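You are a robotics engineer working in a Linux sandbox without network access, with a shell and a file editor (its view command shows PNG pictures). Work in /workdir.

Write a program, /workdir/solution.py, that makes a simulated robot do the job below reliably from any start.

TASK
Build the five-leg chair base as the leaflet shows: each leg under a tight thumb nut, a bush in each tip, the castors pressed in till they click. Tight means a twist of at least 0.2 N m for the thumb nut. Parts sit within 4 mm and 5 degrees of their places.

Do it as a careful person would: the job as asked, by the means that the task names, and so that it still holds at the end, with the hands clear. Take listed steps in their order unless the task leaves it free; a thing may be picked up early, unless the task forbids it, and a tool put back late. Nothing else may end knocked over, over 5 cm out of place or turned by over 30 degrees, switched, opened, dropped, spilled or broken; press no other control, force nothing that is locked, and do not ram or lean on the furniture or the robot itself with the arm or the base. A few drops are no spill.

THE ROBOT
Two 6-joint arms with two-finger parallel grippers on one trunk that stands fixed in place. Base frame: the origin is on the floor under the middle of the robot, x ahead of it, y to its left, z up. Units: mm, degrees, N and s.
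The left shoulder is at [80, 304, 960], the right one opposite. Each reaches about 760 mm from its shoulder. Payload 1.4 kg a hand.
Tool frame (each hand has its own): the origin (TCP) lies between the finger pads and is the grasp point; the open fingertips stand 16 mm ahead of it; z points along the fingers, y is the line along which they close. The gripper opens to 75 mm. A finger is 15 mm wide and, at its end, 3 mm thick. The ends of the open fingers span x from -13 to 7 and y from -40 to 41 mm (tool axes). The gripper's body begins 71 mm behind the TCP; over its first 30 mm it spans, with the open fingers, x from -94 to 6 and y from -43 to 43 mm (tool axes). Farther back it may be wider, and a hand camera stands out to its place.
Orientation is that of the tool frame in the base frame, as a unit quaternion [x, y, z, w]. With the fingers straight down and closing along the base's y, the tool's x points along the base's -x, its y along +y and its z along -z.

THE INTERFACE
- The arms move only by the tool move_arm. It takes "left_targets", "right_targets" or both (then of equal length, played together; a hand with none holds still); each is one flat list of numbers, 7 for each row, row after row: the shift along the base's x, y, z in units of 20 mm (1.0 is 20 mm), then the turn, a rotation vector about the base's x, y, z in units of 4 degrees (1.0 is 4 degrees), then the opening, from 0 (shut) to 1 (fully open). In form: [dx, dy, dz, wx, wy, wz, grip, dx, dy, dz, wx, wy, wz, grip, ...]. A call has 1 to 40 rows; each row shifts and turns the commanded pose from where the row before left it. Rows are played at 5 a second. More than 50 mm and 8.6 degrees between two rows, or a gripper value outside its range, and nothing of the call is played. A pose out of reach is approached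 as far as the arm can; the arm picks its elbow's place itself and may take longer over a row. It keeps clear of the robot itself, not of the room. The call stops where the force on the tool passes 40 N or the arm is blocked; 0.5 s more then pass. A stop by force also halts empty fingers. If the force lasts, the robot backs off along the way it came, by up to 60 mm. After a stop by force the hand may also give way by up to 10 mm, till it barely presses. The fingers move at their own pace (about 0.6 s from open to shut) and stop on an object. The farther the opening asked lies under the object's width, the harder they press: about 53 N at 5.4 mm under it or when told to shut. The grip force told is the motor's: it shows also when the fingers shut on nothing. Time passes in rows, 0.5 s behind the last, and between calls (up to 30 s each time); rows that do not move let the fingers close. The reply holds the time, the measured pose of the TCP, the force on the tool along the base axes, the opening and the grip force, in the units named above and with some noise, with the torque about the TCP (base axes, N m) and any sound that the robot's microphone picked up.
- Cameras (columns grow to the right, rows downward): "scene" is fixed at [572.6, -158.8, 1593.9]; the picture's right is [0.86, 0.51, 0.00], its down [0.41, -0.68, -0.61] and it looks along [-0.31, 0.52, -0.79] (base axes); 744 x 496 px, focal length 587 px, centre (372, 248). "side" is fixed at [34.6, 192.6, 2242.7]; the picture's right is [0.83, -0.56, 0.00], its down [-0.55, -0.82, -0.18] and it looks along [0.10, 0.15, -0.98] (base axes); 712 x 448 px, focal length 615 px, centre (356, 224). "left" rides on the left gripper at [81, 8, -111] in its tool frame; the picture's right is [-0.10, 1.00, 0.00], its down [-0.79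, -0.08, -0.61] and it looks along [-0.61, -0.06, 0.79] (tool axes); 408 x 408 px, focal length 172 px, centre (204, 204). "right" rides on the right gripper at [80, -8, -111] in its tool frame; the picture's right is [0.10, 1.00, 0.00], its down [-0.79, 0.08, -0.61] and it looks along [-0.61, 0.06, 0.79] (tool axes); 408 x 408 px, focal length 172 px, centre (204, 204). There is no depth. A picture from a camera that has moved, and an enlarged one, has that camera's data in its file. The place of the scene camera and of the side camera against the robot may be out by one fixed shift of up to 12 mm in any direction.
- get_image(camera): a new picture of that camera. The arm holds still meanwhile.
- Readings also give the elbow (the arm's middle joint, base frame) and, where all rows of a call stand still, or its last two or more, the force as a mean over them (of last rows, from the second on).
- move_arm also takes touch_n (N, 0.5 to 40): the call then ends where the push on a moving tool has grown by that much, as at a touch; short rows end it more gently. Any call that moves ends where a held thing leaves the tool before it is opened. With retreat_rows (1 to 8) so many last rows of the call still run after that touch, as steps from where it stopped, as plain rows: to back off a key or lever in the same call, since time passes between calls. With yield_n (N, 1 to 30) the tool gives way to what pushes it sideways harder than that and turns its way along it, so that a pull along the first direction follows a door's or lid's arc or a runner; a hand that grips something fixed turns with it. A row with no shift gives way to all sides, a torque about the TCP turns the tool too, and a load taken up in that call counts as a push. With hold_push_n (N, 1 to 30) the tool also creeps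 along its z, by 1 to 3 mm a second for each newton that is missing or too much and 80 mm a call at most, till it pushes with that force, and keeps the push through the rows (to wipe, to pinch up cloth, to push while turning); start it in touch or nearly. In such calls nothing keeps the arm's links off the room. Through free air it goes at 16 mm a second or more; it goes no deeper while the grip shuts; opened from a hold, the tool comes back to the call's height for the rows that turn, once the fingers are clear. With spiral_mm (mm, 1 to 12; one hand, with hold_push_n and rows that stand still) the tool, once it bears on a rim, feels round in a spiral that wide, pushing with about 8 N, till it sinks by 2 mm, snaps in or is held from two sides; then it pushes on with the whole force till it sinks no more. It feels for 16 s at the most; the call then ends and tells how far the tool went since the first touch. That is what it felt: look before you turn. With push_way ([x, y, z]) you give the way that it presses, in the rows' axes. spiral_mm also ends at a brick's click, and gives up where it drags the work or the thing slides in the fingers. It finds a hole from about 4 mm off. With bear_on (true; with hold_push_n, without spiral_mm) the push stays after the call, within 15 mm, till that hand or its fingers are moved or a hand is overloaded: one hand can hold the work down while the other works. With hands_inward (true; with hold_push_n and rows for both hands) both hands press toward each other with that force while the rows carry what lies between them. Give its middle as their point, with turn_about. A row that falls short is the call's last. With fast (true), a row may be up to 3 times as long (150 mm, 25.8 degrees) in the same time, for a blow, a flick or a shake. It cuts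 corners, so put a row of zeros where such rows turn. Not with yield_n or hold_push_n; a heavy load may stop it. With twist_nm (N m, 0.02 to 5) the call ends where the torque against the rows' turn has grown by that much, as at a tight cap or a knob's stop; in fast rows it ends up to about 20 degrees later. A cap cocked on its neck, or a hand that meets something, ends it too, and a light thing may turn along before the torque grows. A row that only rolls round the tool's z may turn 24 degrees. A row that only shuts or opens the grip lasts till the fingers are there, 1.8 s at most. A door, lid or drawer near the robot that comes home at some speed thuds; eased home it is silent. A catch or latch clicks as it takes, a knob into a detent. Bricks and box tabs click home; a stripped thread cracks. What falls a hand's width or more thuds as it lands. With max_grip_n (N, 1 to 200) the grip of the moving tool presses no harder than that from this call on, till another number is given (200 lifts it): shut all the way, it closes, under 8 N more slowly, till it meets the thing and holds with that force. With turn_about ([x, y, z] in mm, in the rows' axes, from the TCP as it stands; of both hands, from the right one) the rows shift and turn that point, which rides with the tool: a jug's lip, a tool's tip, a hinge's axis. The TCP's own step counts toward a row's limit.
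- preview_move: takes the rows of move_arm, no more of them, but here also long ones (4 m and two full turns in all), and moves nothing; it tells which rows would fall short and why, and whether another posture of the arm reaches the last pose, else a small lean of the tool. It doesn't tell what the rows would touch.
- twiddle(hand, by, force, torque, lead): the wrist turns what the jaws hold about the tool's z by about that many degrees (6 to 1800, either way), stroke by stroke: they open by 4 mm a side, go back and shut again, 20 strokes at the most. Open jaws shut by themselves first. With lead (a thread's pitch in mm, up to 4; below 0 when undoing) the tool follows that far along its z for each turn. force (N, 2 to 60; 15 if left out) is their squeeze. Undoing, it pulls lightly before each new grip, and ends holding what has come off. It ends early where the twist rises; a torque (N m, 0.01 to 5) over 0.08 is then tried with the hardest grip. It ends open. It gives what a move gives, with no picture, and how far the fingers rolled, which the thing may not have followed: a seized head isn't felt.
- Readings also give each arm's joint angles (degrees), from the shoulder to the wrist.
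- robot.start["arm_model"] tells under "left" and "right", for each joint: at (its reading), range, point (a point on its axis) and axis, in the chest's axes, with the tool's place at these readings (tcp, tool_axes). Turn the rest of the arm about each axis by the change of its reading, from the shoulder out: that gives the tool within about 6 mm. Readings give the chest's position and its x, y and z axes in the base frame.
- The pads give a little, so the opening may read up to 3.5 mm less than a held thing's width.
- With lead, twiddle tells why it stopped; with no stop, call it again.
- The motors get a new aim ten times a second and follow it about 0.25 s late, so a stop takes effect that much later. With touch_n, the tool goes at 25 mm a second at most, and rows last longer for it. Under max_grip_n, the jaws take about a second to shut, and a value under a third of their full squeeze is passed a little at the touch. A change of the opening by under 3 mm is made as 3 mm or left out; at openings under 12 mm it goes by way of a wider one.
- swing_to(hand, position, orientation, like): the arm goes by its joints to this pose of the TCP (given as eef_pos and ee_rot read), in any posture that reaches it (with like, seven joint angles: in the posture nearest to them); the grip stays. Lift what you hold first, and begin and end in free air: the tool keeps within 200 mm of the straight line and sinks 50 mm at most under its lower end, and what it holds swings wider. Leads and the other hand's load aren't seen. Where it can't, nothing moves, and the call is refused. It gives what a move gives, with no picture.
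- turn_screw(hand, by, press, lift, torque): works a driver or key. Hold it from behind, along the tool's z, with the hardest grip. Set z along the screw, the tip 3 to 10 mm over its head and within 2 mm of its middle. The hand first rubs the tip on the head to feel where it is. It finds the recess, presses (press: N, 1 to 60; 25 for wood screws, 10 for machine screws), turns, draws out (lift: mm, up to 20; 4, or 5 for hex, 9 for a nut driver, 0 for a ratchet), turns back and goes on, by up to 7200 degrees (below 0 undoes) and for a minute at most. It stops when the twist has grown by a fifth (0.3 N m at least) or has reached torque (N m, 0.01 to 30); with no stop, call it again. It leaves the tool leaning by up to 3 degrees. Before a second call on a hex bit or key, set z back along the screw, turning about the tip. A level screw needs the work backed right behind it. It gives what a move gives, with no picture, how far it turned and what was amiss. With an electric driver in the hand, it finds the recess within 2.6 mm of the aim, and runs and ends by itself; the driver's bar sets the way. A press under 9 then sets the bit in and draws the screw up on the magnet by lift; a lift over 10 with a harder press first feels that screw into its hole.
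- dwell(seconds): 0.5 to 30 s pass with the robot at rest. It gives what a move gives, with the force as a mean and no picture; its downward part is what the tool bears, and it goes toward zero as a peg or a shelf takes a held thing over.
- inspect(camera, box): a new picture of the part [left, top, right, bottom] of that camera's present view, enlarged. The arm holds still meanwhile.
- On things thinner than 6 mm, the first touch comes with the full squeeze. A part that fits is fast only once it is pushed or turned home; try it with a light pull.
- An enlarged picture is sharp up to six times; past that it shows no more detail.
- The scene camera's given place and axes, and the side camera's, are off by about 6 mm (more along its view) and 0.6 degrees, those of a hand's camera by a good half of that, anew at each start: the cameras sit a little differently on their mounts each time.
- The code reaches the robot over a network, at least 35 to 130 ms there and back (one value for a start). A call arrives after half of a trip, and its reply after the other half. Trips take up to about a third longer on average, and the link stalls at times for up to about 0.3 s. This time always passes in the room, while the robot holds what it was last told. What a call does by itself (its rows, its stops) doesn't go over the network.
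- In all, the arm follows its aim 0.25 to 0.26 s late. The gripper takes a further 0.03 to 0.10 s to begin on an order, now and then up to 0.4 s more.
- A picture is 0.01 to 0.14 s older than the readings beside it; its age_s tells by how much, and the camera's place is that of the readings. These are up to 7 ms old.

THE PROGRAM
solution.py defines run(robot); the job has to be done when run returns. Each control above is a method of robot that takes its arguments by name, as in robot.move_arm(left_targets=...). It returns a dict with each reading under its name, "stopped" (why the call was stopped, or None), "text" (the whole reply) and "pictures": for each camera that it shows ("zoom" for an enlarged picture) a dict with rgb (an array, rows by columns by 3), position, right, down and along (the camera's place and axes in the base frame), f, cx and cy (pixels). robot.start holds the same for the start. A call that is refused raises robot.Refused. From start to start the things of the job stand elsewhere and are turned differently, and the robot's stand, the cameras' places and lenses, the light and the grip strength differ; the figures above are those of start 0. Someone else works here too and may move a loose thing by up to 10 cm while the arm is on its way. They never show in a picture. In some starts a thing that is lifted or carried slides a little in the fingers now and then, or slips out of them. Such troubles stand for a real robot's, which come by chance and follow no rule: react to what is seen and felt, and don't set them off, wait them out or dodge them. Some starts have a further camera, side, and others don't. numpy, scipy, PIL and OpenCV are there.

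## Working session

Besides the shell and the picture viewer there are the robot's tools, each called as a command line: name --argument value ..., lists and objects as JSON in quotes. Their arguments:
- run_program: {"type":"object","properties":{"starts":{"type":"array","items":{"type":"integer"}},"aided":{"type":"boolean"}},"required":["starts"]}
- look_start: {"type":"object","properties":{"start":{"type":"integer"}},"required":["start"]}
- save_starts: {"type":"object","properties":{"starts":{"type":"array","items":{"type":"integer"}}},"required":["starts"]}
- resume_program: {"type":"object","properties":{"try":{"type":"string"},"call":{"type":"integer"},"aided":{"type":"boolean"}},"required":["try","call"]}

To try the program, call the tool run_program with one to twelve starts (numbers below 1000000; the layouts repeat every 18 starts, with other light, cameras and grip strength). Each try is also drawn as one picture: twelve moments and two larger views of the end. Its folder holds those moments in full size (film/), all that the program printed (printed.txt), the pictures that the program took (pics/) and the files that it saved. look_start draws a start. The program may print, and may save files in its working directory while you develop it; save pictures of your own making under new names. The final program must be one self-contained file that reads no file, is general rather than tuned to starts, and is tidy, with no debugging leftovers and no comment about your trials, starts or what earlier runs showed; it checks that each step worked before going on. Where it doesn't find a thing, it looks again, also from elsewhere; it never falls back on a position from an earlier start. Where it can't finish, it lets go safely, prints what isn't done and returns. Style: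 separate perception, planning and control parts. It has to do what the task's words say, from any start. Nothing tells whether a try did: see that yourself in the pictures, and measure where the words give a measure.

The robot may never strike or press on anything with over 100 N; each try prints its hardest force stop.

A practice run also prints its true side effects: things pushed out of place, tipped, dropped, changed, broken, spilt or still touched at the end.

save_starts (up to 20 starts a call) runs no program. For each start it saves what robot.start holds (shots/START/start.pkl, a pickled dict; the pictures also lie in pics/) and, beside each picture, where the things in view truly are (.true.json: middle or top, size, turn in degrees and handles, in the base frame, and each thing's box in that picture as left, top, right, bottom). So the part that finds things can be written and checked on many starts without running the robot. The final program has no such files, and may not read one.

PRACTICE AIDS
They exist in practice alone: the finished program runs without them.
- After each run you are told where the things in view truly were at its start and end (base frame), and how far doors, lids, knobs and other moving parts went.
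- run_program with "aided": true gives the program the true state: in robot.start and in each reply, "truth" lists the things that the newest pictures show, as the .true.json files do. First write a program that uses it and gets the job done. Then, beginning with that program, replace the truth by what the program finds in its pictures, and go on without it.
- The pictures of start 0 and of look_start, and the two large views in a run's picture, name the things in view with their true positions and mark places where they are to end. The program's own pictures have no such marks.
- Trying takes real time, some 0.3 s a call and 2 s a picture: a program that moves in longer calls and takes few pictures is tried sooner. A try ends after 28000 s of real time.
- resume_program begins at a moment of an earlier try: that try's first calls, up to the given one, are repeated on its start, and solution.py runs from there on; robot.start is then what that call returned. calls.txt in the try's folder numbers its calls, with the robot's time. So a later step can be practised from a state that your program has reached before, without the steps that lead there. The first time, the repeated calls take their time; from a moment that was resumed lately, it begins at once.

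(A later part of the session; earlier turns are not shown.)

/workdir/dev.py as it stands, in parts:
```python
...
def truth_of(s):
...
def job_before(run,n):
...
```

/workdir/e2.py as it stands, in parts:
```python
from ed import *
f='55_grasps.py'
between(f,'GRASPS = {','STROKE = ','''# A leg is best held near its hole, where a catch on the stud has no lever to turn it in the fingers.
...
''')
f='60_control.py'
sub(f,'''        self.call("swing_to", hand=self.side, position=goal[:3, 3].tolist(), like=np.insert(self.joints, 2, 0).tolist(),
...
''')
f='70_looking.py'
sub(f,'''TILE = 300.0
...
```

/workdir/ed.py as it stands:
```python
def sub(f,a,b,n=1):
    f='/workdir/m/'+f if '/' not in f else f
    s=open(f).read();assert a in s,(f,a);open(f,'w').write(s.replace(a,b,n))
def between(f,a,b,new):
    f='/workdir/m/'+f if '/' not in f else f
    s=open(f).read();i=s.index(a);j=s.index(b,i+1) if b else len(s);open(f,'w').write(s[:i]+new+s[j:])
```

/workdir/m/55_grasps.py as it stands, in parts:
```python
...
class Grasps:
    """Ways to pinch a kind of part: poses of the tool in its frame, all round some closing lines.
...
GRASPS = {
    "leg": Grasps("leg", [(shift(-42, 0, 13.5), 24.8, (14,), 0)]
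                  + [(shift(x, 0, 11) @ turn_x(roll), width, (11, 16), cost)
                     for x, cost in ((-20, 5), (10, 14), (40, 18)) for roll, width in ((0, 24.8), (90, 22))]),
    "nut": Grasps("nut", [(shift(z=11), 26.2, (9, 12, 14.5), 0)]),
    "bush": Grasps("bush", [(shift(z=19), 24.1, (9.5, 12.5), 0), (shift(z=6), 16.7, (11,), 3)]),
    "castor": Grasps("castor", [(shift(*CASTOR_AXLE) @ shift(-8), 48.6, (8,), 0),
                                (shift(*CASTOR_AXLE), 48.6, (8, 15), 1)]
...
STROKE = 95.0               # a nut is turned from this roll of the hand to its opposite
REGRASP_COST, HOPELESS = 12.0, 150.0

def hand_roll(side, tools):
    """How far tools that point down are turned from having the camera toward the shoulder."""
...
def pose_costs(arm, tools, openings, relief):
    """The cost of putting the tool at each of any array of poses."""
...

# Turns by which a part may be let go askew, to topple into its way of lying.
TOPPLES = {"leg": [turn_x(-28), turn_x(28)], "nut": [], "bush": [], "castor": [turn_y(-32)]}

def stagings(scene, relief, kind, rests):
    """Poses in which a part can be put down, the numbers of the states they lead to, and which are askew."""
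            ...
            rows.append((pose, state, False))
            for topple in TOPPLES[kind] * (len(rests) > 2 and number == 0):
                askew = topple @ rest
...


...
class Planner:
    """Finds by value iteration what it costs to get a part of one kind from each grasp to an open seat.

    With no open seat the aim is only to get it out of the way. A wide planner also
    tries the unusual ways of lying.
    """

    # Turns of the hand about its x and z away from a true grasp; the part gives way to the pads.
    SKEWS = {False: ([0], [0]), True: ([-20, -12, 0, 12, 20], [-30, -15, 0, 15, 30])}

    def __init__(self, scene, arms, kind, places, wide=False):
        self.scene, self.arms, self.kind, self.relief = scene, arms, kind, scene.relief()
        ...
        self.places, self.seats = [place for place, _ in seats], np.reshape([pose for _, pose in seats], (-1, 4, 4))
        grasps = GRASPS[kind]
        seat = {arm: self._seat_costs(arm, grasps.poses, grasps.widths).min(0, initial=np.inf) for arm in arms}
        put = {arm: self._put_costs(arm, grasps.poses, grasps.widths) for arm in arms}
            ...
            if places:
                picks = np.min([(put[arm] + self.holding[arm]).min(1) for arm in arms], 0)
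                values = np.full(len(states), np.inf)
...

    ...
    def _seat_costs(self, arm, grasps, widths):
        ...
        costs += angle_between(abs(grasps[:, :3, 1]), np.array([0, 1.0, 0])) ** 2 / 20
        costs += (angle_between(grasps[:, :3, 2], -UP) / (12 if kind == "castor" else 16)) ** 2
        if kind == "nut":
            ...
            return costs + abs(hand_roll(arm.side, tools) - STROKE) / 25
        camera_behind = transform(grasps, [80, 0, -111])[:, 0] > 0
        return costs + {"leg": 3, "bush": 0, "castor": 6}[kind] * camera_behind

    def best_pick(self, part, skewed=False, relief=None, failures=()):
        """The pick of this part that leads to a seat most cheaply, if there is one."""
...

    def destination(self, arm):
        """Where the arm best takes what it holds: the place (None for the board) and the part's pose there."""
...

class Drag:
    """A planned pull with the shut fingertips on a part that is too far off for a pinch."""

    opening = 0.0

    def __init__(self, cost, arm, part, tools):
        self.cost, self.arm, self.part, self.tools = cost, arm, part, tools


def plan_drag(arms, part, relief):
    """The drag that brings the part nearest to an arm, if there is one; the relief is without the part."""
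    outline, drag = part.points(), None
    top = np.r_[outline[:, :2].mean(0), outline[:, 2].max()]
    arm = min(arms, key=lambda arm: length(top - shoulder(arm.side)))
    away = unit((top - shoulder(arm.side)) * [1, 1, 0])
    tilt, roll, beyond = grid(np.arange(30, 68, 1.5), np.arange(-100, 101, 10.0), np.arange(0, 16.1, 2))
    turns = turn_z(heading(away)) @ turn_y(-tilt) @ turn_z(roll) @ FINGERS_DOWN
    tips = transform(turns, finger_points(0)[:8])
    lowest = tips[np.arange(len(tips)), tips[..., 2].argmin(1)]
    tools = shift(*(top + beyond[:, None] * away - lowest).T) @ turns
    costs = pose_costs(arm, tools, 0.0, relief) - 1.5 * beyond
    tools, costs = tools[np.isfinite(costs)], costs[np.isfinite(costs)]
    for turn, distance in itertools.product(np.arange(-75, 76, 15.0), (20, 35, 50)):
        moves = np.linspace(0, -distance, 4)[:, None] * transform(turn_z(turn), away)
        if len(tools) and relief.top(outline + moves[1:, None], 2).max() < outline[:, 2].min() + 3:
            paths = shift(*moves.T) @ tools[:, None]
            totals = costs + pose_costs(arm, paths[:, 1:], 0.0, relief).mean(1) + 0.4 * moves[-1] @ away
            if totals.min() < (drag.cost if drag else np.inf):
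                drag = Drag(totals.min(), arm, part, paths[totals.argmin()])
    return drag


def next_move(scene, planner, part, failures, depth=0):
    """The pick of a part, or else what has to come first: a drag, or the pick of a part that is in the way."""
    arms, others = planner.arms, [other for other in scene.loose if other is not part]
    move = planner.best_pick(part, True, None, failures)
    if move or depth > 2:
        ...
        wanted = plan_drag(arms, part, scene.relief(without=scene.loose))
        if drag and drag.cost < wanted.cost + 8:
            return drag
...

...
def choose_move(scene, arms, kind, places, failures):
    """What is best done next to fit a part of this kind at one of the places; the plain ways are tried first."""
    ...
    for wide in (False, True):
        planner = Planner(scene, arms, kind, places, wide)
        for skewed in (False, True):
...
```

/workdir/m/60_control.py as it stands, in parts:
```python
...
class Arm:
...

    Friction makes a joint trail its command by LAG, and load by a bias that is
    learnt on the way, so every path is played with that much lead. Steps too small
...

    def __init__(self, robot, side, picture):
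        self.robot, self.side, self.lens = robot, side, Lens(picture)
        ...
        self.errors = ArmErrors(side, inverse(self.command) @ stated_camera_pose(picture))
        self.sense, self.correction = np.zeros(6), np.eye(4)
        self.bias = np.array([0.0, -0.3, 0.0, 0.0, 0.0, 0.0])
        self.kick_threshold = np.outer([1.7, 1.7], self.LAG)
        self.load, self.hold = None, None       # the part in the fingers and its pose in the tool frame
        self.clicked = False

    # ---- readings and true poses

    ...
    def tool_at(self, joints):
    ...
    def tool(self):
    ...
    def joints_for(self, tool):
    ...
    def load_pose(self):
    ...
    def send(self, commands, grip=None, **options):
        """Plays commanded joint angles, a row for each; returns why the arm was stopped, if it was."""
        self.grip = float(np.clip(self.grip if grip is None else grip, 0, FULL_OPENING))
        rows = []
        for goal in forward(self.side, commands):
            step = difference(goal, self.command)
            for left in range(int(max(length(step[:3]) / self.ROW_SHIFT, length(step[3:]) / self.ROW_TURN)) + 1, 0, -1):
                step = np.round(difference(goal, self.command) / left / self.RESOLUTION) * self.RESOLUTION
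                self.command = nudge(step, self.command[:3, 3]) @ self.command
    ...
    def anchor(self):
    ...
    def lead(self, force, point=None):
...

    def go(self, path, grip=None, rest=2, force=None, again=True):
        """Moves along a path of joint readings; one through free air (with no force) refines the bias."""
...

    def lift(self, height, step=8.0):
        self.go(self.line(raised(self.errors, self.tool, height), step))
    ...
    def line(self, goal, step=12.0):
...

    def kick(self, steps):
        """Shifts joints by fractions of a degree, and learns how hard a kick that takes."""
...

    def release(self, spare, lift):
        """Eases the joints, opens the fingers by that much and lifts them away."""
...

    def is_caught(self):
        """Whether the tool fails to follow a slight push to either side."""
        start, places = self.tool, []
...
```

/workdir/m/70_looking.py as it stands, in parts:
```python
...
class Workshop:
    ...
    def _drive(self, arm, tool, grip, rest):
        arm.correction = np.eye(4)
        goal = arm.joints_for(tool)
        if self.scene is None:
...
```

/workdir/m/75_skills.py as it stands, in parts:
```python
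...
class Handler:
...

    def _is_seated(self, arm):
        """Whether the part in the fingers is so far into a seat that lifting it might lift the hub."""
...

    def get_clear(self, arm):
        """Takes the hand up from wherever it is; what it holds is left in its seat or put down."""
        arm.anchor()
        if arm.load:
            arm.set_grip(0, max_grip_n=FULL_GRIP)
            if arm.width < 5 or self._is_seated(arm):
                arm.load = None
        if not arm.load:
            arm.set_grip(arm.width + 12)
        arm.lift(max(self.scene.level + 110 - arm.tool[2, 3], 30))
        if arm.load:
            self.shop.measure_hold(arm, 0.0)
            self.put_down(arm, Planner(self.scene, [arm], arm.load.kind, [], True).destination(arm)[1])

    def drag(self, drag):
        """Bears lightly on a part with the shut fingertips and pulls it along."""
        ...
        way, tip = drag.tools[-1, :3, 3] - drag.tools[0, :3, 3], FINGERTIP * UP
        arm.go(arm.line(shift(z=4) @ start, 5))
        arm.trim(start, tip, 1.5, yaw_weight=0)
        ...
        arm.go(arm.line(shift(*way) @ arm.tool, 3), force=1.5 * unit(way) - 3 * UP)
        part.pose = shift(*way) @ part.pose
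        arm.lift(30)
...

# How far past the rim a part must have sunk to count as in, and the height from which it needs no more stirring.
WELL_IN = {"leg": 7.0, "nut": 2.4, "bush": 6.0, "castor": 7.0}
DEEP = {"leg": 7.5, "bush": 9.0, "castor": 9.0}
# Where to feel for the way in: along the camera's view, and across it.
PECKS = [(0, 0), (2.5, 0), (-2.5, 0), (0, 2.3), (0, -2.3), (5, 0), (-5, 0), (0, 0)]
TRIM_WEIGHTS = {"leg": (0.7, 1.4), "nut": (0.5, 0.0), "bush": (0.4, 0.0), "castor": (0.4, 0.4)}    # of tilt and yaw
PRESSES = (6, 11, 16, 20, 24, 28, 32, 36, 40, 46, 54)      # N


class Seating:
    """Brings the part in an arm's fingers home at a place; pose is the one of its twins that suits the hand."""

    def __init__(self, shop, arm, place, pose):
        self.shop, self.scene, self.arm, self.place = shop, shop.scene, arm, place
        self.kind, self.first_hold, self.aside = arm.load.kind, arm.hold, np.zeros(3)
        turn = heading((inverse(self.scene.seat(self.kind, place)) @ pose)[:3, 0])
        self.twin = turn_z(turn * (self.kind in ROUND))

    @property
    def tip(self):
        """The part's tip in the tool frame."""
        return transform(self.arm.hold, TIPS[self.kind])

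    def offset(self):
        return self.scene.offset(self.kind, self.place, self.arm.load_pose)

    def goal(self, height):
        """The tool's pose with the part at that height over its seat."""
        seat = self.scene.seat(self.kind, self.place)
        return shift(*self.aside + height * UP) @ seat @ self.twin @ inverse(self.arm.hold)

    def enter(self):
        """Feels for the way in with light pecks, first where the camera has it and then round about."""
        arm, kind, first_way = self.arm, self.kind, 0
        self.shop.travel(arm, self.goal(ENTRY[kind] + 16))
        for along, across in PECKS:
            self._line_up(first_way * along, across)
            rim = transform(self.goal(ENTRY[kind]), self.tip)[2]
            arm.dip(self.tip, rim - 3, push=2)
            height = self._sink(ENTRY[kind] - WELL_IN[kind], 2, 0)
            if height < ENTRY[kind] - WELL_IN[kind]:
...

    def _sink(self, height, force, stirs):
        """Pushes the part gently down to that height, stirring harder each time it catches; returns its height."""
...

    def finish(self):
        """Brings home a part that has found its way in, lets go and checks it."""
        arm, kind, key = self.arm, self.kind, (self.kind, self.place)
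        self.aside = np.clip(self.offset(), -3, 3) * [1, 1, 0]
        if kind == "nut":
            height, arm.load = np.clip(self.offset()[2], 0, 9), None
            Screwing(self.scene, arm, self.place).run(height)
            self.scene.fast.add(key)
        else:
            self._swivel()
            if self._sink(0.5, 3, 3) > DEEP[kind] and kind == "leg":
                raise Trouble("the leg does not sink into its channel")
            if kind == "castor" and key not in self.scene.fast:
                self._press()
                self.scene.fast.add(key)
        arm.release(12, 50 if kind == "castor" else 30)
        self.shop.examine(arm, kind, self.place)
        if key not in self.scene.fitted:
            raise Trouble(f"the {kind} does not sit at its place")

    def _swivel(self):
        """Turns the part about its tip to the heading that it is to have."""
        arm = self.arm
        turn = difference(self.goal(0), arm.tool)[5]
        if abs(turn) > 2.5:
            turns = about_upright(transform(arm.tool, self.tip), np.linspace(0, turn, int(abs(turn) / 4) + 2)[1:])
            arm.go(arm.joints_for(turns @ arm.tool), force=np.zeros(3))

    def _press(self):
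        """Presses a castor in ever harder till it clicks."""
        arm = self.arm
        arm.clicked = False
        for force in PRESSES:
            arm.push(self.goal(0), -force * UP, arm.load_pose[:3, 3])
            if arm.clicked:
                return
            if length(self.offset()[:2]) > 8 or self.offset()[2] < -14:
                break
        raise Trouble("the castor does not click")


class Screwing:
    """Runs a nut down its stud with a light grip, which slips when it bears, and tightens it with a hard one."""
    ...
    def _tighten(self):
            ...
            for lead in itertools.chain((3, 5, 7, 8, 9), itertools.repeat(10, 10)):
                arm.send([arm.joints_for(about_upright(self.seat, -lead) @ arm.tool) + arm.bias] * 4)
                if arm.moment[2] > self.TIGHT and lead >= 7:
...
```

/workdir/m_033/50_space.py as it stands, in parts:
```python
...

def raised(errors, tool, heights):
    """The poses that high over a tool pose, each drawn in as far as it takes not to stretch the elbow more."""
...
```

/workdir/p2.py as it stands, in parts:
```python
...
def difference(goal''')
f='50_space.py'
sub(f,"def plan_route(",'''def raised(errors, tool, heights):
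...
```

```bash
cd /workdir; cp -r m m_034; python - <<'E'
from ed import *
f='60_control.py'
between(f,'    Friction makes a joint trail','    def __init__(self, robot, side, picture)','''    Friction makes a joint trail its command by LAG, and the arm's weight by BIAS, so
    every path is played with that much lead. Where a place has to be hit closely,
    all joints run one way over the last stretch, which leaves their friction known.
    """

    LAG = np.array([0.33, 1.3, 0.75, 0.62, 0.57, 0.53])
    BIAS = np.array([0.0, -0.2, -0.3, 0.1, 0.0, 0.0])
    STIFFNESS = np.array([80.0, 80.0, 80.0, 10.0, 10.0, 10.0])      # N m / rad
    LAST_STRETCH = 20.0
    ROW_SHIFT, ROW_TURN, MAX_ROWS = 48.0, 8.3, 40
    RESOLUTION = np.repeat([0.1, 0.01], 3)                          # of a row

''')
between(f,'        self.sense, self.correction = np.zeros(6), np.eye(4)','    # ---- readings and true poses','''        self.sense, self.correction = np.zeros(6), np.eye(4)
        self.aim = np.zeros(3)                  # how far off a goal round about here the arm has to be sent
        self.load, self.hold = None, None       # the part in the fingers and its pose in the tool frame
        self.clicked = False
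        self.anchor()

''')
sub(f,'''        rows = []
        for goal in forward(self.side, commands):
            step = difference(goal, self.command)
            for left in range(int(max(length(step[:3]) / self.ROW_SHIFT, length(step[3:]) / self.ROW_TURN)) + 1, 0, -1):
''','''        rows, pace = [], 3 if options.get("fast") else 1
        for goal in forward(self.side, commands):
            step = difference(goal, self.command) / pace
            for left in range(int(max(length(step[:3]) / self.ROW_SHIFT, length(step[3:]) / self.ROW_TURN)) + 1, 0, -1):
''')
between(f,'    def go(self','    def lift(self','''    def go(self, path, grip=None, rest=2, force=None, since=None, again=True):
        """Moves along a path of joint readings that leads on from here, or from since, pushing with that force."""
        commands, joints, run = [], self.joints if since is None else since, np.zeros(6)
        ahead = self.BIAS + (0 if force is None else self.lead(force))
        for target in path:
            step, joints = target - joints, target
            self.sense = np.clip(self.sense + step / 0.1, -1, 1)
            run = np.where(run * step < 0, 0, run) + step
            commands.append(target + ahead + self.LAG * np.clip(run / 0.05, -1, 1))
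        stopped = self.send(commands + commands[-1:] * rest, grip)
        if stopped and again and self.joints[2] < STRETCHED:
            self.go(path[length(path - self.joints).argmin():], grip, rest, force, again=False)
        elif stopped:
            raise Trouble(f"the {self.side} arm was {stopped}")

''')
between(f,'    def kick(self','    def release(self','''    def approach(self, goal, point, beyond=0.0):
        """Brings a point (tool frame) straight down to its place at the goal, and then feels on by beyond.

        Returns by how much that place was missed.
        """
        target = transform(goal, point)
        end = self.joints_for(shift(*self.aim) @ goal)
        way = one_way_down(self.side, end, target, self.LAST_STRETCH)
        end = end + ArmErrors.BACKLASH * np.sign(way)
        start = end - way
        self.go(np.r_[self.line(self.tool_at(start))[:-1], [start], np.linspace(start, end, 9)])
        miss = transform(self.tool, point) - target
        self.aim -= 0.5 * np.clip(miss, -3, 3) * [1, 1, not beyond]
        if beyond:
            self.go(np.linspace(end, end + way * beyond / self.LAST_STRETCH, 4)[1:], since=end)
        return miss

    def lower(self, goal, point, tolerance=1.6):
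        """Approaches a pose till the point (tool frame) lands close enough."""
        for spare in (0.0, 0.4, 0.9, 1.8):
            miss = self.approach(goal, point)
            if length(miss * [1, 1, 0.7]) < tolerance + spare:
                return
            if miss[2] > 9 - 3 * spare:
                break
        raise Trouble("the hand met something on its way down")

''')
s=open('m/'+f).read().replace('self.bias','self.BIAS');open('m/'+f,'w').write(s)
s=open('m/75_skills.py').read().replace('arm.bias','arm.BIAS');open('m/75_skills.py','w').write(s)
sub('70_looking.py','        arm.correction = np.eye(4)\n','        arm.correction, arm.aim = np.eye(4), np.zeros(3)\n')
sub('50_space.py','def raised(errors','''def one_way_down(side, joints, point, drop):
    """Turns of the joints, none of them small, that together take a point on the tool straight down by drop."""
    wanted, freedom = np.array([0.7, 1.7, 1.7, 0.0, 0.0, 1.2]), np.array([0.01, 1, 1, 20, 20, 0.01])
    slopes = jacobian(side, joints, point)[:3]
    return wanted + freedom * (slopes.T @ np.linalg.solve(slopes * freedom @ slopes.T, -drop * UP - slopes @ wanted))


def raised(errors''')
E
python build.py && python - <<'E'
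from solution import *
np.set_printoptions(precision=2,suppress=True,linewidth=200)
for r,z,t,roll in ((200,850,0,0),(300,850,0,90),(450,800,0,0),(510,800,0,0),(590,850,20,0),(660,760,48,0),(700,760,62,90),(400,780,50,0),(400,780,30,60)):
    T=hand_pose('left',r,0,z,roll,t);q=backward('left',T);p=transform(T,[0,0,20]);w=one_way_down('left',q,p,20)
    mid=transform(forward('left',np.array([q-w,q-w/2,q+w/2])),[0,0,20])-p
    print(r,t,q.round(),w,mid.round(1).tolist())
E
for s in 40 49 51; do echo == $s; python show.py 034_start$s | grep -A4 "MOVE Drag" | grep -v "^CK\|^--" | cut -c1-150 | head -24; done
```

```text
200 0 [ -0.   2. 134.  44.  90.  -0.] [ 0.7   2.66  2.58 -5.22  1.03  1.2 ] [[-0.9, -0.0, 20.3], [-0.2, -0.0, 10.1], [-0.2, 0.0, -9.9]]
300 0 [ -8.  14. 120.  46.  90.  82.] [ 0.7   2.34  1.99 -4.03  1.16  1.2 ] [[-0.7, -0.1, 20.2], [-0.2, -0.0, 10.0], [-0.2, -0.0, -10.0]]
450 0 [-0. 60. 57. 64. 90. -0.] [ 0.7   1.63  1.54 -2.99  1.97  1.2 ] [[-0.4, -0.0, 20.1], [-0.1, -0.0, 10.0], [-0.1, 0.0, -10.0]]
510 0 [-0. 81. 14. 85. 90. -0.] [ 0.7   1.52  1.55 -2.38  2.08  1.2 ] [[-23.9, 0.1, 16.2], [-23.6, 0.0, 6.3], [-23.6, -0.0, -13.4]]
590 20 [-0. 76. 14. 70. 90. -0.] [ 0.7   1.39  1.5  -1.85  2.29  1.2 ] [[-28.3, 0.4, 12.6], [-28.0, 0.2, 2.8], [-28.2, -0.2, -16.7]]
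660 48 [-0. 73. 50.  9. 90. -0.] [ 0.69  1.82  1.53 -4.02  2.8   1.2 ] [[-0.6, -0.0, 20.2], [-0.2, -0.0, 10.1], [-0.2, 0.0, -9.9]]
700 62 [ -5.  79.  58. -19.  86.  88.] [ 0.72  2.99  0.82 -5.83  2.82  1.2 ] [[-1.1, -0.0, 20.5], [-0.3, -0.0, 10.1], [-0.3, -0.0, -9.9]]
400 50 [ -0.  26. 142. -39.  90.  -0.] [ 0.7   4.92 -0.09 -4.54  1.84  1.2 ] [[-0.8, -0.0, 20.0], [-0.2, -0.0, 10.0], [-0.2, 0.0, -10.0]]
400 30 [ -6.  27. 127.  -4.  87.  54.] [ 0.7   3.22  1.62 -5.47  1.72  1.2 ] [[-0.8, -0.1, 20.4], [-0.2, -0.0, 10.1], [-0.2, -0.0, -9.9]]
== 40
MOVE Drag nut [768 -30 751] t0 63/0.70 c-1 r t64 J5+6 J6-83 el30 op0
  recheck #422 True 0.82 [0.1 2.1 0 0 0 0]
  recheck #430 False 0.82 [-0.1 -2.1 0 0 0 0]
PRINT #430 trouble: the nut did not follow the fingers
survey #442 1 missing [0, 0, 0, 0] weak ['castor [ 509 -175  805] t116 104/0.68', 'nut [771 -29 751] t0 50/0.59']
MOVE Drag nut [771 -29 751] t0 50/0.59 c5 r t64 J5+6 J6-83 el27 op0
  recheck #445 True 0.77 [0.3 1.4 0 0 0 0]
  recheck #452 False 0.77 [-3.7 1.3 0 0 0 0]
PRINT #452 trouble: the nut did not follow the fingers
survey #464 1 missing [0, 0, 0, 0] weak ['castor [ 509 -175  805] t116 104/0.68']
MOVE Drag nut [754 -25 754] t90 69/0.72 c-30 r t68 J5+7 J6-83 el31 op0
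  recheck #467 True 0.74 [-0.3 1.4 0 0 0 -0.1]
  recheck #475 True 0.72 [-4.4 18.7 2.7 -5.9 -89.9 5.9]
MOVE Drag nut [729 -46 745] t180 71/0.72 c-25 r t52 J5+6 J6-82 el37 op0
  recheck #478 True 0.74 [0 2.6 0 0 0 0]
  recheck #486 True 0.74 [1.3 0.2 0 0 0 -3.0]
MOVE Drag nut [735 -93 745] t180 71/0.74 c-28 r t52 J5+5 J6-53 el33 op0
  recheck #489 True 0.69 [-0.5 4.2 1.1 -2.0 2.4 0.5]
  recheck #496 False 0.69 [0 0 0 0 0 0]
PRINT #496 trouble: the nut did not follow the fingers
survey #508 1 missing [0, 0, 0, 0] weak ['castor [ 509 -175  805] t116 104/0.68', 'nut [ 725 -139  745] t180 54/0.68']
MOVE Drag nut [ 725 -139  745] t180 73/0.76 c-26 r t42 J5-1 J6+91 el38 op0
  recheck #545 True 0.67 [-0.1 0.3 0 0 0 0]
  recheck #556 False 0.67 [-4.5 2.9 0 0 0 0]
== 49
MOVE Drag nut [727 -42 749] t0 58/0.64 c-19 r t62 J5+4 J6-90 el30 op0
  recheck #464 True 0.77 [0.3 3.2 0 0 0 0]
  recheck #472 True 0.90 [24.3 14.4 13.3 115.8 21.6 -115.8]
MOVE Drag nut [713 -49 751] t90 69/0.90 c-29 r t57 J5+3 J6-101 el39 op0
  recheck #475 True 0.86 [-0.5 1.3 0 0 0 0.1]
  recheck #482 True 0.58 [14.7 4.8 0 0 0 -24.7]
MOVE Pick nut [713 -70 751] t90 79/0.58 c52 r t53 J5-2 J6-18 el28 op44
MOVE Drag bush [296  76 750] t180 100/0.93 c-43 l t30 J5-2 J6-25 el134 op0
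  recheck #818 True 0.89 [0.8 -11.4 0 0 0 0]
MOVE Drag bush [297  64 750] t180 103/0.89 c-43 l t30 J5-2 J6-34 el133 op0
  recheck #821 True 0.89 [-0.2 0.1 0 0 0 -6.0]
  recheck #828 False 0.89 [-3.8 3.4 0 0 0 0]
PRINT #828 trouble: the bush did not follow the fingers
survey #840 1 missing [0, 0, 0, 0] weak ['bush [248  80 750] t77 44/0.58']
== 51
MOVE Drag nut [ 750 -136  745] t0 64/0.76 c-33 r t57 J5+7 J6-74 el37 op0
  recheck #431 True 0.80 [-0.4 0.6 0 0 0 0]
  recheck #439 False 0.80 [1.8 3.9 0 0 0 0]
PRINT #439 trouble: the nut did not follow the fingers
survey #451 1 missing [0, 0, 0, 0] weak []
MOVE Drag nut [ 737 -127  747] t90 70/0.78 c-34 r t51 J5+5 J6-94 el42 op0
  recheck #454 True 0.77 [-0.4 0.6 -0.7 3.7 1.0 0.8]
  recheck #461 False 0.77 [-5.8 0.6 0 0 0 -12.6]
PRINT #461 trouble: the nut did not follow the fingers
survey #473 1 missing [0, 0, 0, 0] weak []
MOVE Drag nut [ 723 -131  747] t90 74/0.80 c-31 r t45 J5-0 J6+101 el42 op0
  recheck #476 True 0.72 [0.1 0.5 0 0 0 -0.8]
  recheck #489 False 0.72 [7.8 -6.7 0 0 0 -0.4]
PRINT #489 trouble: the nut did not follow the fingers
survey #501 1 missing [0, 0, 0, 0] weak []
```

```bash
cd /workdir; python - <<'E'
from ed import *
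f='60_control.py'
between(f,'    def approach(self','    def lower(self','''    def approach(self, goal, point, touching=False):
        """Brings a point (tool frame) straight down to its place at the goal; returns by how much it misses that."""
        target = transform(goal, point)
        end = self.joints_for(shift(*self.aim) @ goal)
        way = one_way_down(self.side, end, target, self.LAST_STRETCH)
        end = end + ArmErrors.BACKLASH * np.sign(way)
        self.go(np.r_[self.line(self.tool_at(end - way))[:-1], [end - way], np.linspace(end - way, end, 9)])
        self.stretch = end, way
        miss = transform(self.tool, point) - target
        self.aim -= 0.55 * np.clip(miss, -3, 3) * [1, 1, not touching]
        return miss

    def go_on(self):
        """Carries the last approach on by a step that the shoulder's friction cannot swallow."""
        start, way = self.stretch
        self.stretch = start + way * 0.6 / max(way[1], 1.4), way
        self.go(np.linspace(start, self.stretch[0], 4)[1:], since=start)

''')
between(f,'\n    def is_caught',None,'')
sub(f,"        self.load, self.hold = None, None ","        self.stretch = None                     # the joints at the end of the last approach, and their way\n        self.load, self.hold = None, None ")
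f='75_skills.py'
between(f,'    def _is_seated','    def drag(self','''    def get_clear(self, arm):
        """Takes the hand up from wherever it is, and puts down what it carries."""
        arm.anchor()
        if arm.load:
            arm.set_grip(0, max_grip_n=FULL_GRIP)
            arm.load = arm.load if arm.width > 5 else None
        if not arm.load:
            arm.set_grip(arm.width + 12)
        arm.lift(max(self.scene.level + 110 - arm.tool[2, 3], 30))
        if arm.load:
            self.shop.measure_hold(arm, 0.0)
            self.put_down(arm, Planner(self.scene, [arm], arm.load.kind, [], True).destination(arm)[1])

''')
between(f,'# How far past the rim','    def _sink(self','''# How far past the rim a part must have sunk to count as in, and the height from which it needs no more stirring.
WELL_IN = {"leg": 7.0, "nut": 2.4, "bush": 6.0, "castor": 7.5}
DEEP = {"leg": 7.5, "bush": 9.0, "castor": 9.0}


class Feeler:
    """The odds that the way in lies so far beside where it seems to be, given the pecks that have missed."""

    SPOTS = np.c_[(*grid(*[np.arange(-7, 7.1, 0.5)] * 2), np.zeros(29 ** 2))]

    def __init__(self, sight):
        along, across, _ = transform(turn_z(-heading(sight)), self.SPOTS).T
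        self.odds = (1 + (along / 1.8) ** 2 + (across / 1.2) ** 2) ** -2

    def _catches(self, places):
        return np.exp(-(length(self.SPOTS[:, :2] - places[..., None, :2]) / 1.7) ** 2)

    def aim(self):
        return self.SPOTS[(self._catches(self.SPOTS) @ self.odds).argmax()]

    def missed(self, place):
        self.odds = self.odds * (1 - 0.85 * self._catches(place))


class Seating:
    """Brings the part in an arm's fingers home at a place; pose is that of its seat, turned to suit the hand."""

    PECKS = 14
    PRESSES = (12, 20, 28, 36, 44)      # N
    SHOVES = (54, 64, 76)               # N; these end in a stop by force, so they have to be quick

    def __init__(self, shop, arm, place, pose):
        self.shop, self.scene, self.arm, self.place = shop, shop.scene, arm, place
        self.kind, self.first_hold, self.aside = arm.load.kind, arm.hold, np.zeros(3)
        turn = heading((inverse(self.scene.seat(self.kind, place)) @ pose)[:3, 0])
        self.twin = turn_z(turn * (self.kind != "leg"))

    @property
    def tip(self):
        """The part's tip in the tool frame."""
        return transform(self.arm.hold, TIPS[self.kind])

    def offset(self):
        return self.scene.offset(self.kind, self.place, self.arm.load_pose)

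    def goal(self, height):
        """The tool's pose with the part at that height over its seat."""
        seat = self.scene.seat(self.kind, self.place)
        return shift(*self.aside + height * UP) @ seat @ self.twin @ inverse(self.arm.hold)

    def enter(self):
        """Feels for the way in with light pecks, first where the camera has it and then round about."""
        arm, kind = self.arm, self.kind
        self.shop.travel(arm, self.goal(ENTRY[kind] + 30), rest=0)
        feeler = Feeler(transform(arm.tool, self.tip) - (arm.tool @ arm.errors.mount())[:3, 3])
        for number in range(self.PECKS):
            if number % 2 == 0:
                self._line_up()
            self.aside = feeler.aim()
            landing = self.aside + arm.approach(self.goal(ENTRY[kind] - 2), self.tip, touching=True)
            if self._gives_way():
                return
            feeler.missed(landing)
        raise Trouble(f"the {kind} does not find its way in")

    def _line_up(self):
        """Holds the part just over its stud or hole and measures both, again if they were not where expected."""
        arm, kind, self.aside = self.arm, self.kind, np.zeros(3)
        for _ in range(3):
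            before = self.goal(ENTRY[kind] + 9)
            arm.approach(before, self.tip)
            self.shop.measure_hold(arm, views=self.shop.watch_seat(arm, kind, self.place))
            slid = difference(inverse(arm.hold), inverse(self.first_hold))
            if length(slid[:3]) > 8 or length(slid[3:]) > 12:
                raise Trouble(f"the {kind} has slid in the fingers")
            off = difference(arm.tool, self.goal(ENTRY[kind] + 9))
            if length(self.offset()[:2]) < 4 and abs(off[2]) < 5 and length(off[3:]) < 3.5:
                return

    def _gives_way(self):
        """Goes on down as long as the part follows, and tells whether that takes it well in."""
        now = self.offset()[2]
        while True:
            self.arm.go_on()
            before, now = now, self.offset()[2]
            if now < ENTRY[self.kind] - WELL_IN[self.kind]:
                return True
            if now > before - 1.5:
                return False

''')
between(f,'    def finish(self','class Screwing','''    def finish(self):
        """Brings home a part that has found its way in, lets go and checks it; it is never lifted out again."""
        arm, kind, key = self.arm, self.kind, (self.kind, self.place)
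        arm.load, self.aside, whole = None, np.clip(self.offset(), -3, 3) * [1, 1, 0], True
        if kind == "nut":
            Screwing(self.scene, arm, self.place).run(np.clip(self.offset()[2], 0, 9))
            self.scene.fast.add(key)
        elif kind == "castor":
            self._sink(0.5, 3, 3)
            whole = self._swivel()
            if whole and (key in self.scene.fast or self._press()):
                self.scene.fast.add(key)
        else:
            self._swivel()
            self._sink(0.5, 3, 3)
        arm.release(12, 50 if kind == "castor" else 30)
        if not self.shop.examine(arm, kind, self.place) or (whole and key not in self.scene.fitted):
            raise Trouble(f"the {kind} does not sit at its place")

    def _swivel(self):
        """Turns the part about its tip to the heading that it is to have, if the wrist goes that far."""
        arm = self.arm
        turn = 0 if self.kind in ROUND else wrap(difference(self.goal(0) , arm.tool)[5] - heading(self.twin[:3, 0]))
        shares = np.linspace(0, 1, int(abs(turn) / 5) + 2)[1:]
        tools = about_upright(transform(arm.tool, self.tip), turn * shares) @ arm.tool
        if abs(arm.errors.joints_for(tools)[:, 5]).max() > JOINT_HIGH[5]:
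            return False
        if abs(turn) > 1.5:
            arm.go(arm.joints_for(tools))
        return True

    def _press(self):
        """Presses a castor in ever harder till it clicks, and tells whether it did."""
        arm = self.arm
        ease, lead = arm.joints + arm.BIAS, arm.lead(-UP, arm.load_pose[:3, 3])
        arm.clicked = False
        for force in self.PRESSES + self.SHOVES:
            forces = [force] * 3 if force in self.PRESSES else [30] * 4 + [force] * 3
            arm.send(ease + np.outer(forces, lead), fast=force in self.SHOVES)
            if arm.clicked or length(self.offset()) > 25:
                break
        arm.send([ease] * 3)
        return arm.clicked


''')
sub(f,"difference(self.goal(0) , arm.tool)","difference(self.goal(0), arm.tool)")
between(f,'        arm.go(arm.line(shift(z=4) @ start, 5))','        part.pose = shift(*way) @ part.pose','''        arm.approach(shift(z=6) @ start, tip)
        arm.approach(start, tip, touching=True)
        arm.go_on()
        arm.go(arm.line(shift(*way) @ arm.tool, 3), force=1.0 * unit(way) - 2 * UP)
''')
f='55_grasps.py'
sub(f,"shift(*CASTOR_AXLE) @ shift(-8), 48.6, (8,), 0)","shift(*CASTOR_AXLE) @ shift(-14), 48.6, (8,), 0)")
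between(f,'    With no open seat the aim','    # Turns of the hand about','''    With no open seat the aim is only to get it out of the way. A wide planner also
    tries the unusual ways of lying. A part that has been begun stays in its seat.
    """

''')
between(f,'    def __init__(self, scene, arms, kind, places, wide=False)','        grasps = GRASPS[kind]\n        seat =','''    def __init__(self, scene, arms, kind, places, wide=False, begun=False):
        self.scene, self.arms, self.kind, self.begun, self.relief = scene, arms, kind, begun, scene.relief()
        rests = range(0 if begun else len(RESTS[kind]) if wide else 1 + (kind == "castor"))
        self.stagings, states, askew = stagings(scene, self.relief, kind, rests)
        swivels = np.arange(-90, 91, 15.0) if kind == "castor" and not begun else np.zeros(1)
        self.spins = np.arange(0, 360, 15.0) if kind in ROUND else swivels
        self.places = np.repeat(places, len(self.spins)).tolist()
        self.seats = np.reshape([scene.seat(kind, place) @ turn_z(self.spins) for place in places], (-1, 4, 4))
''')
sub(f,"picks = np.min([(put[arm] + self.holding[arm]).min(1) for arm in arms], 0)","picks = np.min([(put[arm] + self.holding[arm]).min(1) for arm in arms], 0)")
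between(f,'        camera_behind = transform','    def best_pick','''        cameras = transform(grasps, [80, 0, -111])
        if kind != "castor":
            return costs + 3 * (kind == "leg") * (cameras[:, 0] > 0)
        costs += (transform(grasps, 8 * UP)[:, 0] / 7) ** 2         # a pinch beside the stem presses it askew
        if self.begun:
            return costs
        # The wheels must not hide the stem; a castor that goes in turned may need a new grasp to be swivelled.
        sight = heading((cameras - CASTOR_AXLE)[:, [2, 0]])
        costs += 25 * np.clip(np.minimum(sight + 18, 54 - sight) / 8, 0, 1)
        costs = costs.reshape(-1, len(self.spins), len(grasps))
        regrasp = REGRASP_COST * np.isinf(costs[:, self.spins == 0])
        return (costs + regrasp + abs(self.spins[:, None]) / 25).reshape(-1, len(grasps))

''')
sub(f,"planner = Planner(scene, arms, kind, places, wide)","planner = Planner(scene, arms, kind, places, wide, bool(begun))")
E
cat t10.py; cat dev.py | head -50
```

```text
from dev import *
import time
def gd(arm,T):
    q=arm.errors.joints_for(T);return '%s t%.0f J5%+.0f J6%+.0f el%.0f'%(arm.side[0],angle_between(T[:3,2],-UP),q[4]-90,q[5],q[2])
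def hubs(S,arms):
    for _ in range(3):
        m=hub_goal(S)
        if m is None: return
        try: t=gd(arms[0],hub_grasp(S,arms[0],m)[0])
        except Trouble as e: t=str(e)
        S.carry(shift(*m));print('HUB',m[:2],t,'over',S.overhangs(S.hub.pose).round(),'cost %.0f'%hub_costs(S,S.hub.pose[None])[0],end=' ')
for s in map(int,sys.argv[1:]):
    W=undump(f'v/world{s}.pkl');S=W.scene;S.fast=set();S.settle();arms=list(W.arms.values());t=time.time()
    S.loose=[p for k in ORDER for p in S.supply(k)]
    print('==',s,end=' ');hubs(S,arms)
    for kind in ORDER:
        for n in range(22):
            places=S.open_places(kind)
            if not places: break
            if not S.supply(kind):
                for pl_ in S.open_places(kind): S.fitted[kind,pl_]=Body(kind,S.seat(kind,pl_));print('fake',kind,end=' ')
                break
            if kind=='castor':
                places=[p for p in places if S.overhangs(S.hub.pose)[p]<SAFE_OVERHANG]
                if not places: hubs(S,arms)
            p=choose_move(S,arms,kind,places or S.open_places(kind),[])
            if not p:
                dump('v/stuck.pkl',W);print('\n  STUCK',[(kind,middle(q).round()) for q in S.supply(kind)]);S.loose=[q for q in S.loose if q.kind!=kind];continue
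            a=p.arm
            if isinstance(p,Drag):
                w=p.tools[-1,:3,3]-p.tools[0,:3,3];print('\n  DRAG',p.part.kind,middle(p.part)[:2].round(),w[:2].round(),gd(a,p.tools[0]),end=' ');p.part.pose=shift(*w)@p.part.pose;continue
            txt='\n  %s%s %s c%.0f %s'%('ASIDE ' if not p.planner.places else '',p.part.kind,middle(p.part)[:2].round(),p.cost,gd(a,p.tools[0]))
            if kind=='leg': txt+=' x%.0f'%inverse(p.hold)[0,3]
            a.hold=p.hold;a.width=p.width;a.load=p.part;S.loose.remove(p.part);p.planner.relief=S.relief()
            place,pose=p.planner.destination(a);p.part.pose=pose;a.load=None
            if os.environ.get('V') or not p.planner.places or p.cost>45 or(kind=='leg' and place is not None and inverse(p.hold)[0,3]>-33): print(txt,'->',place if place is not None else (middle(p.part)[:2].round().tolist(),round(angle_between(pose[:3,2],UP))),gd(a,pose@inverse(p.hold)),end=' ')
            if place is None: S.loose.append(p.part)
            else: S.fitted[p.part.kind,place]=p.part;S.fast.add((p.part.kind,place))
        print(kind,n,end='; ')
    print(' %.0fs'%(time.time()-t),flush=True)
import glob,pickle,numpy as np,cv2,os,json,sys
from PIL import Image
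_src=''.join(open(f).read() for f in sorted(glob.glob('/workdir/m/*.py')))+'\n'+open('/workdir/devrun.py').read()
_f='/workdir/v/_all.py';open(_f,'w').write(_src)
exec(compile(_src,_f,'exec'))
P=print
def save(ims,name='a',gamma=1,cols=99):
    rows=[side_by_side(ims[k:k+cols]) for k in range(0,len(ims),cols)];w=max(r.shape[1] for r in rows)
    im=np.vstack([np.pad(r,((0,0),(0,w-r.shape[1]),(0,0))) for r in rows])
    Image.fromarray((255*(im/255.)**gamma).astype(np.uint8)).save(f'/workdir/v/{name}.png')
def rundir(start,run='*'): return sorted(glob.glob(f'/workdir/runs/{run}_start{start}'))[-1]
def loadlog(run): return pickle.load(open(run+'/log.pkl','rb'))
def rd(f): return np.array(Image.open(f).convert('RGB'))
def truth_of(s):
    T={}
    for f in glob.glob(f'/workdir/shots/{s%18}/pics/*.true.json')+glob.glob(f'/workdir/shots/{s%18+18}/pics/*.true.json'):
        for t in json.load(open(f))['things']: T[(t['name'],tuple(t['centre']))]=t
    return list(T.values())
def start_of(s): return pickle.load(open(f'/workdir/shots/{s}/start.pkl','rb'))
_cams={}
def mkview(d):
    v=View(d,_cams.setdefault(d['pose'].tobytes(),Camera(d['pose'])));v.hidden=d['hidden'];return v
def tiles_of(s):
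    W,out=undump(sorted(glob.glob(f'/workdir/runs/*_start{s}/tiles.pkl'))[-1]);W.scene.settle();return W,out
_idx={};_logs={}
def pic(run,n):
    d=f'/workdir/runs/{run}'
    if run not in _idx:
        _logs[run]=loadlog(d);_idx[run]=[(f,json.load(open(f))) for f in glob.glob(d+'/pics/*.json') if 'true' not in f]
    base=0 if _logs[run][0][2]['time_s']<1 else min(int(f.split('ck_')[1][:-4]) for f in glob.glob(d+'/ck_*'))
    name,p=list(_logs[run][n-base][2]['pictures'].items())[0]
    f=min(_idx[run],key=lambda e:abs(np.array(e[1]['position'])-p['position']).sum()+abs(e[1]['f']-p['f'])+abs(e[1]['cx']-p['cx'])+abs(e[1]['cy']-p['cy'])+50*abs(e[1].get('age_s',0)-p.get('age_s',0)))[0]
    return dict(p,rgb=rd(f[:-4]+'png'))
def job_before(run,n):
    k=max(k for k in(int(f.split('ck_')[1][:-4]) for f in glob.glob(f'/workdir/runs/{run}/ck_*')) if k<=n)
    J=undump(f'/workdir/runs/{run}/ck_{k}.pkl');J.scene.settle();return J
def views_at(run,n,side='left',J=None):
    "the views of the observation that ended at call n, with the arm as it was"
    J=J or job_before(run,n);pic(run,n);L=_logs[run];m=n
    base=0 if L[0][2]['time_s']<1 else min(int(f.split('ck_')[1][:-4]) for f in glob.glob(f'/workdir/runs/{run}/ck_*'))
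    while L[m-base][0]!='get_image': m-=1
    side=L[m-base][1]['camera'];arm=J.shop.arms[side];k=m
    while 'left_eef_pos' not in L[k-base][2]: k-=1
    arm.take_readings(L[k-base][2]);arm.correction=np.eye(4)
    w=arm.view(pic(run,m));return J,arm,[w]+[arm.view(pic(run,k),w.camera) for k in range(m+1,n+1)]
```

```bash
cd /workdir; python - <<'E'
from ed import *
f='55_grasps.py'
between(f,'class Drag:','def next_move','''class Drag:
    """A planned pull with the edge of the shut fingertips on a part that is too far off for a pinch."""

    opening = 0.0
    NEEDLESS = 620.0        # nearer to a shoulder than this, no part is dragged

    def __init__(self, cost, arm, part, tools):
        self.cost, self.arm, self.part, self.tools = cost, arm, part, tools


def plan_drag(arms, part, relief):
    """The drag that brings the part nearest to an arm, if there is one; the relief is without the part."""
    outline, drag = part.points(), None
    top = np.r_[middle(part)[:2], outline[:, 2].max()]
    arm = min(arms, key=lambda arm: length(top - shoulder(arm.side)))
    away = (top - shoulder(arm.side)) * [1, 1, 0]
    if length(away) < Drag.NEEDLESS:
        return None
    # Bearing a little beyond the part's middle keeps it from tipping toward the pull.
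    away = unit(away)
    tilt, side, beyond = grid(np.arange(36, 68, 1.0), np.array([-1, 1]), np.arange(-4, 4.1, 2))
    tools = (shift(*(top + beyond[:, None] * away).T) @ turn_z(heading(away)) @ turn_y(-tilt) @ turn_z(90 * side)
             @ FINGERS_DOWN @ shift(-Grasps.PAD_MIDDLE, 3 * side, -FINGERTIP))
    costs = pose_costs(arm, tools, 0.0, relief) - 4 * beyond
    tools, costs = tools[np.isfinite(costs)], costs[np.isfinite(costs)]
    for turn, distance in itertools.product(np.arange(-75, 76, 15.0), (20, 35, 50)):
        moves = np.linspace(0, -distance, 4)[:, None] * transform(turn_z(turn), away)
        if len(tools) and relief.top(outline + moves[1:, None], 3).max() < outline[:, 2].min() + 3:
            paths = shift(*moves.T) @ tools[:, None]
            totals = costs + pose_costs(arm, paths[:, 1:], 0.0, relief).mean(1) + 0.4 * moves[-1] @ away
            if totals.min() < (drag.cost if drag else np.inf):
                drag = Drag(totals.min(), arm, part, paths[totals.argmin()])
    return drag


''')
sub(f,'''        if drag and drag.cost < wanted.cost + 8:''','''        if drag and drag.cost < wanted.cost + 8:''')
between(f,'# Turns by which a part may be let go askew','def stagings','''# For a kind and a way of lying: turns by which a part may be let go askew, to topple into that way.
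TOPPLES = {("leg", 0): [turn_x(-28), turn_x(28)], ("castor", 0): [turn_y(-32)],
           ("nut", 0): [turn_y(20)], ("nut", 1): [turn_y(12)], ("bush", 1): [turn_y(15), turn_y(30), turn_y(-20)]}


''')
sub(f,"TOPPLES[kind] * (len(rests) > 2 and number == 0)","TOPPLES.get((kind, number), []) * (len(rests) > 2)")
E
cat > t30.py <<'E'
from dev import *
exec(open('t10.py').read().split('def hubs')[0].split('import time')[1])
J=job_before('034_start49',818);S=J.scene;arms=J.arms
for a in arms: a.aim=np.zeros(3)
print([(p.kind,middle(p).round()) for p in S.loose if p.kind=='bush'],S.fitted.keys())
for s in (-1,1):
    T=turn_y(-60)@turn_z(90*s)@FINGERS_DOWN;print(s,transform(T,[[0,3,16],[0,-3,16]])[:,2])
base=list(S.loose)
for kind in ('nut','bush','castor','leg'):
  pl=[p for p in PLACES if ('bush',p) in S.fitted or (kind!='castor' and ('leg',p) in S.fitted)][:1] or [0]
  if kind=='castor': S.fitted['bush',pl[0]]=Body('bush',S.seat('bush',pl[0]))
  old=S.fitted.pop((kind,pl[0]),None)
  if kind=='leg': S.fitted.pop(('nut',pl[0]),None);S.fitted.pop(('bush',pl[0]),None)
  for r,rest in enumerate(RESTS[kind]):
    for xy in ((330,40,749),(600,-20,749),(270,80,740),(450,-20,749)):
        if kind=='leg' and xy[0]<300: continue
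        part=Body(kind,shift(*xy)@turn_z(40)@rest);part.merit=100;S.loose=[p for p in base if p.kind!=kind and length(p.position-xy)>(120 if kind=='leg' else 70)]+[part];out=[]
        for n in range(5):
            m=choose_move(S,arms,kind,pl,[])
            if not m or isinstance(m,Drag) or m.part is not part: out.append(str(type(m).__name__));break
            a=m.arm;a.hold=m.hold;a.width=m.width;a.load=part;S.loose.remove(part);m.planner.relief=S.relief();place,pose=m.planner.destination(a);a.load=None
            out.append('c%.0f>%s'%(m.cost,'seat' if place is not None else '%.0f'%angle_between(pose[:3,2],UP)))
            if place is not None: break
            i=np.abs(m.planner.stagings-pose).sum((1,2)).argmin();st=stagings(S,m.planner.relief,kind,range(len(RESTS[kind])))
            j=np.abs(st[0]-pose).sum((1,2)).argmin()
            while st[2][j]: j-=1
            part.pose=st[0][j];S.loose.append(part)
        print(kind,r,xy,*out,flush=True)
  if old: S.fitted[kind,pl[0]]=old
E
time python t30.py
```

```text
[('bush', array([422., -94., 766.])), ('bush', array([ 312., -118.,  766.])), ('bush', array([ 465., -119.,  766.])), ('bush', array([297.,  64., 750.]))] dict_keys([('leg', 4), ('leg', 1), ('nut', 1), ('nut', 4), ('bush', 4)])
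-1 [ -5.4 -10.6]
1 [-10.6  -5.4]
nut 0 (330, 40, 749) c0>seat
nut 0 (600, -20, 749) c15>0 c0>seat
nut 0 (270, 80, 740) c2>seat
nut 0 (450, -20, 749) c0>seat
nut 1 (330, 40, 749) c32>20 c0>seat
nut 1 (600, -20, 749) c38>90 c24>0 c0>seat
nut 1 (270, 80, 740) c27>20 c0>seat
nut 1 (450, -20, 749) c35>0 c0>seat
nut 2 (330, 40, 749) c51>102 c26>0 c0>seat
nut 2 (600, -20, 749) c58>102 c25>0 c0>seat
nut 2 (270, 80, 740) NoneType
nut 2 (450, -20, 749) c50>102 c26>0 c0>seat
bush 0 (330, 40, 749) c7>seat
bush 0 (600, -20, 749) c11>seat
bush 0 (270, 80, 740) c6>seat
bush 0 (450, -20, 749) c6>seat
bush 1 (330, 40, 749) c21>seat
bush 1 (600, -20, 749) c29>77 c14>seat
bush 1 (270, 80, 740) c23>seat
bush 1 (450, -20, 749) c23>seat
bush 2 (330, 40, 749) c41>107 c14>seat
bush 2 (600, -20, 749) c42>107 c14>seat
bush 2 (270, 80, 740) c42>107 c14>seat
bush 2 (450, -20, 749) c41>107 c14>seat
castor 0 (330, 40, 749) c22>seat
castor 0 (600, -20, 749) c34>47 c20>seat
castor 0 (270, 80, 740) c20>seat
castor 0 (450, -20, 749) c30>47 c18>seat
castor 1 (330, 40, 749) c56>seat
castor 1 (600, -20, 749) c62>88 c47>seat
castor 1 (270, 80, 740) c60>88 c46>seat
castor 1 (450, -20, 749) c55>seat
castor 2 (330, 40, 749) c83>88 c60>seat
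castor 2 (600, -20, 749) c65>90 c79>88 c52>seat
castor 2 (270, 80, 740) c80>88 c59>seat
castor 2 (450, -20, 749) c79>88 c47>seat
castor 3 (330, 40, 749) c73>88 c48>seat
castor 3 (600, -20, 749) c49>15 c20>seat
castor 3 (270, 80, 740) c85>88 c59>seat
castor 3 (450, -20, 749) c79>88 c51>seat
leg 0 (330, 40, 749) c2>seat
leg 0 (600, -20, 749) c17>seat
leg 0 (450, -20, 749) c2>seat
leg 1 (330, 40, 749) NoneType
leg 1 (600, -20, 749) NoneType
leg 1 (450, -20, 749) NoneType
leg 2 (330, 40, 749) NoneType
leg 2 (600, -20, 749) NoneType
leg 2 (450, -20, 749) NoneType
leg 3 (330, 40, 749) NoneType
leg 3 (600, -20, 749) NoneType
leg 3 (450, -20, 749) NoneType
real	1m46.010s
user	1m42.925s
sys	0m0.778s
```

```bash
cd /workdir; python - <<'E'
from ed import *
f='55_grasps.py'
sub(f,"shift(-Grasps.PAD_MIDDLE, 3 * side, -FINGERTIP)","shift(-Grasps.PAD_MIDDLE, -3 * side, -FINGERTIP)")
between(f,'        costs += (angle_between(grasps[:, :3, 2], -UP) / (12','    def best_pick','''        tilts, cameras = angle_between(grasps[:, :3, 2], -UP), transform(grasps, [80, 0, -111])
        costs += (tilts / 16) ** 2
        if kind == "nut":
            costs[:, tilts > 6] = np.inf
            return costs + abs(hand_roll(arm.side, tools) - STROKE) / 25
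        if kind != "castor":
            return costs + 3 * (kind == "leg") * (cameras[:, 0] > 0)
        askew = (tilts / 16) ** 2 + (transform(grasps, 8 * UP)[:, 0] / 7) ** 2
        if self.begun:
            return costs + askew
        # The wheels must not hide the stem. A castor that goes in with an odd grasp is taken anew to be pressed.
        sight = heading((cameras - CASTOR_AXLE)[:, [2, 0]])
        costs += 25 * np.clip(np.minimum(sight + 18, 54 - sight) / 8, 0, 1)
        costs = costs.reshape(-1, len(self.spins), len(grasps))
        pressing = np.where(np.isinf(costs[:, self.spins == 0]) | (tilts > PRESSING_TILT), REGRASP_COST, askew)
        return (costs + pressing + abs(self.spins[:, None]) / 25).reshape(-1, len(grasps))

''')
sub(f,"REGRASP_COST, HOPELESS","PRESSING_TILT = 33.0        # of the hand, at most\nREGRASP_COST, HOPELESS")
f='75_skills.py'
sub(f,"            whole = self._swivel()\n","            steep = angle_between(arm.tool[:3, 2], -UP) < PRESSING_TILT + 3\n            whole = (steep or not self.entered) and self._swivel()\n")
sub(f,"        self.twin = turn_z(turn * (self.kind != \"leg\"))\n","        self.twin, self.entered = turn_z(turn * (self.kind != \"leg\")), False\n")
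sub(f,"            if self._gives_way():\n                return\n","            if self._gives_way():\n                self.entered = True\n                return\n")
E
python - <<'E'
from dev import *
for s in range(18):
    T=truth_of(s);print(s,[(t['name'].split()[-1],t['tilt'],[int(c) for c in t['centre']]) for t in T if t['tilt']>8 or max(0,min(length((np.array(t['centre'])-shoulder(a))[:2]) for a in MIRROR))>690])
E
```

```text
0 [('castor', 103, [383, 83, 773])]
1 [('bush', 77, [710, -40, 750])]
2 [('castor', 90, [263, -369, 762])]
3 [('bush', 0, [756, -71, 751]), ('castor', 52, [364, -258, 765])]
4 [('castor', 95, [447, -213, 777])]
5 [('bush', 0, [747, -195, 751]), ('castor', 90, [433, -319, 762])]
6 [('castor', 90, [296, -175, 773])]
7 [('bush', 0, [745, -28, 751]), ('castor', 85, [326, -199, 772])]
8 [('bush', 77, [719, -149, 750]), ('castor', 44, [270, -132, 760])]
9 [('castor', 47, [552, -279, 758])]
10 [('bush', 0, [759, -92, 751]), ('castor', 76, [461, -210, 770])]
11 [('castor', 114, [605, -286, 768])]
12 [('castor', 90, [331, -285, 762])]
13 [('bush', 77, [714, -100, 750]), ('castor', 90, [327, -318, 762])]
14 [('bush', 0, [750, -60, 751]), ('bush', 77, [720, 4, 750])]
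15 [('castor', 90, [404, -403, 762])]
16 [('castor', 90, [499, -370, 762])]
17 [('bush', 0, [704, -16, 751]), ('castor', 66, [296, -225, 762])]
```

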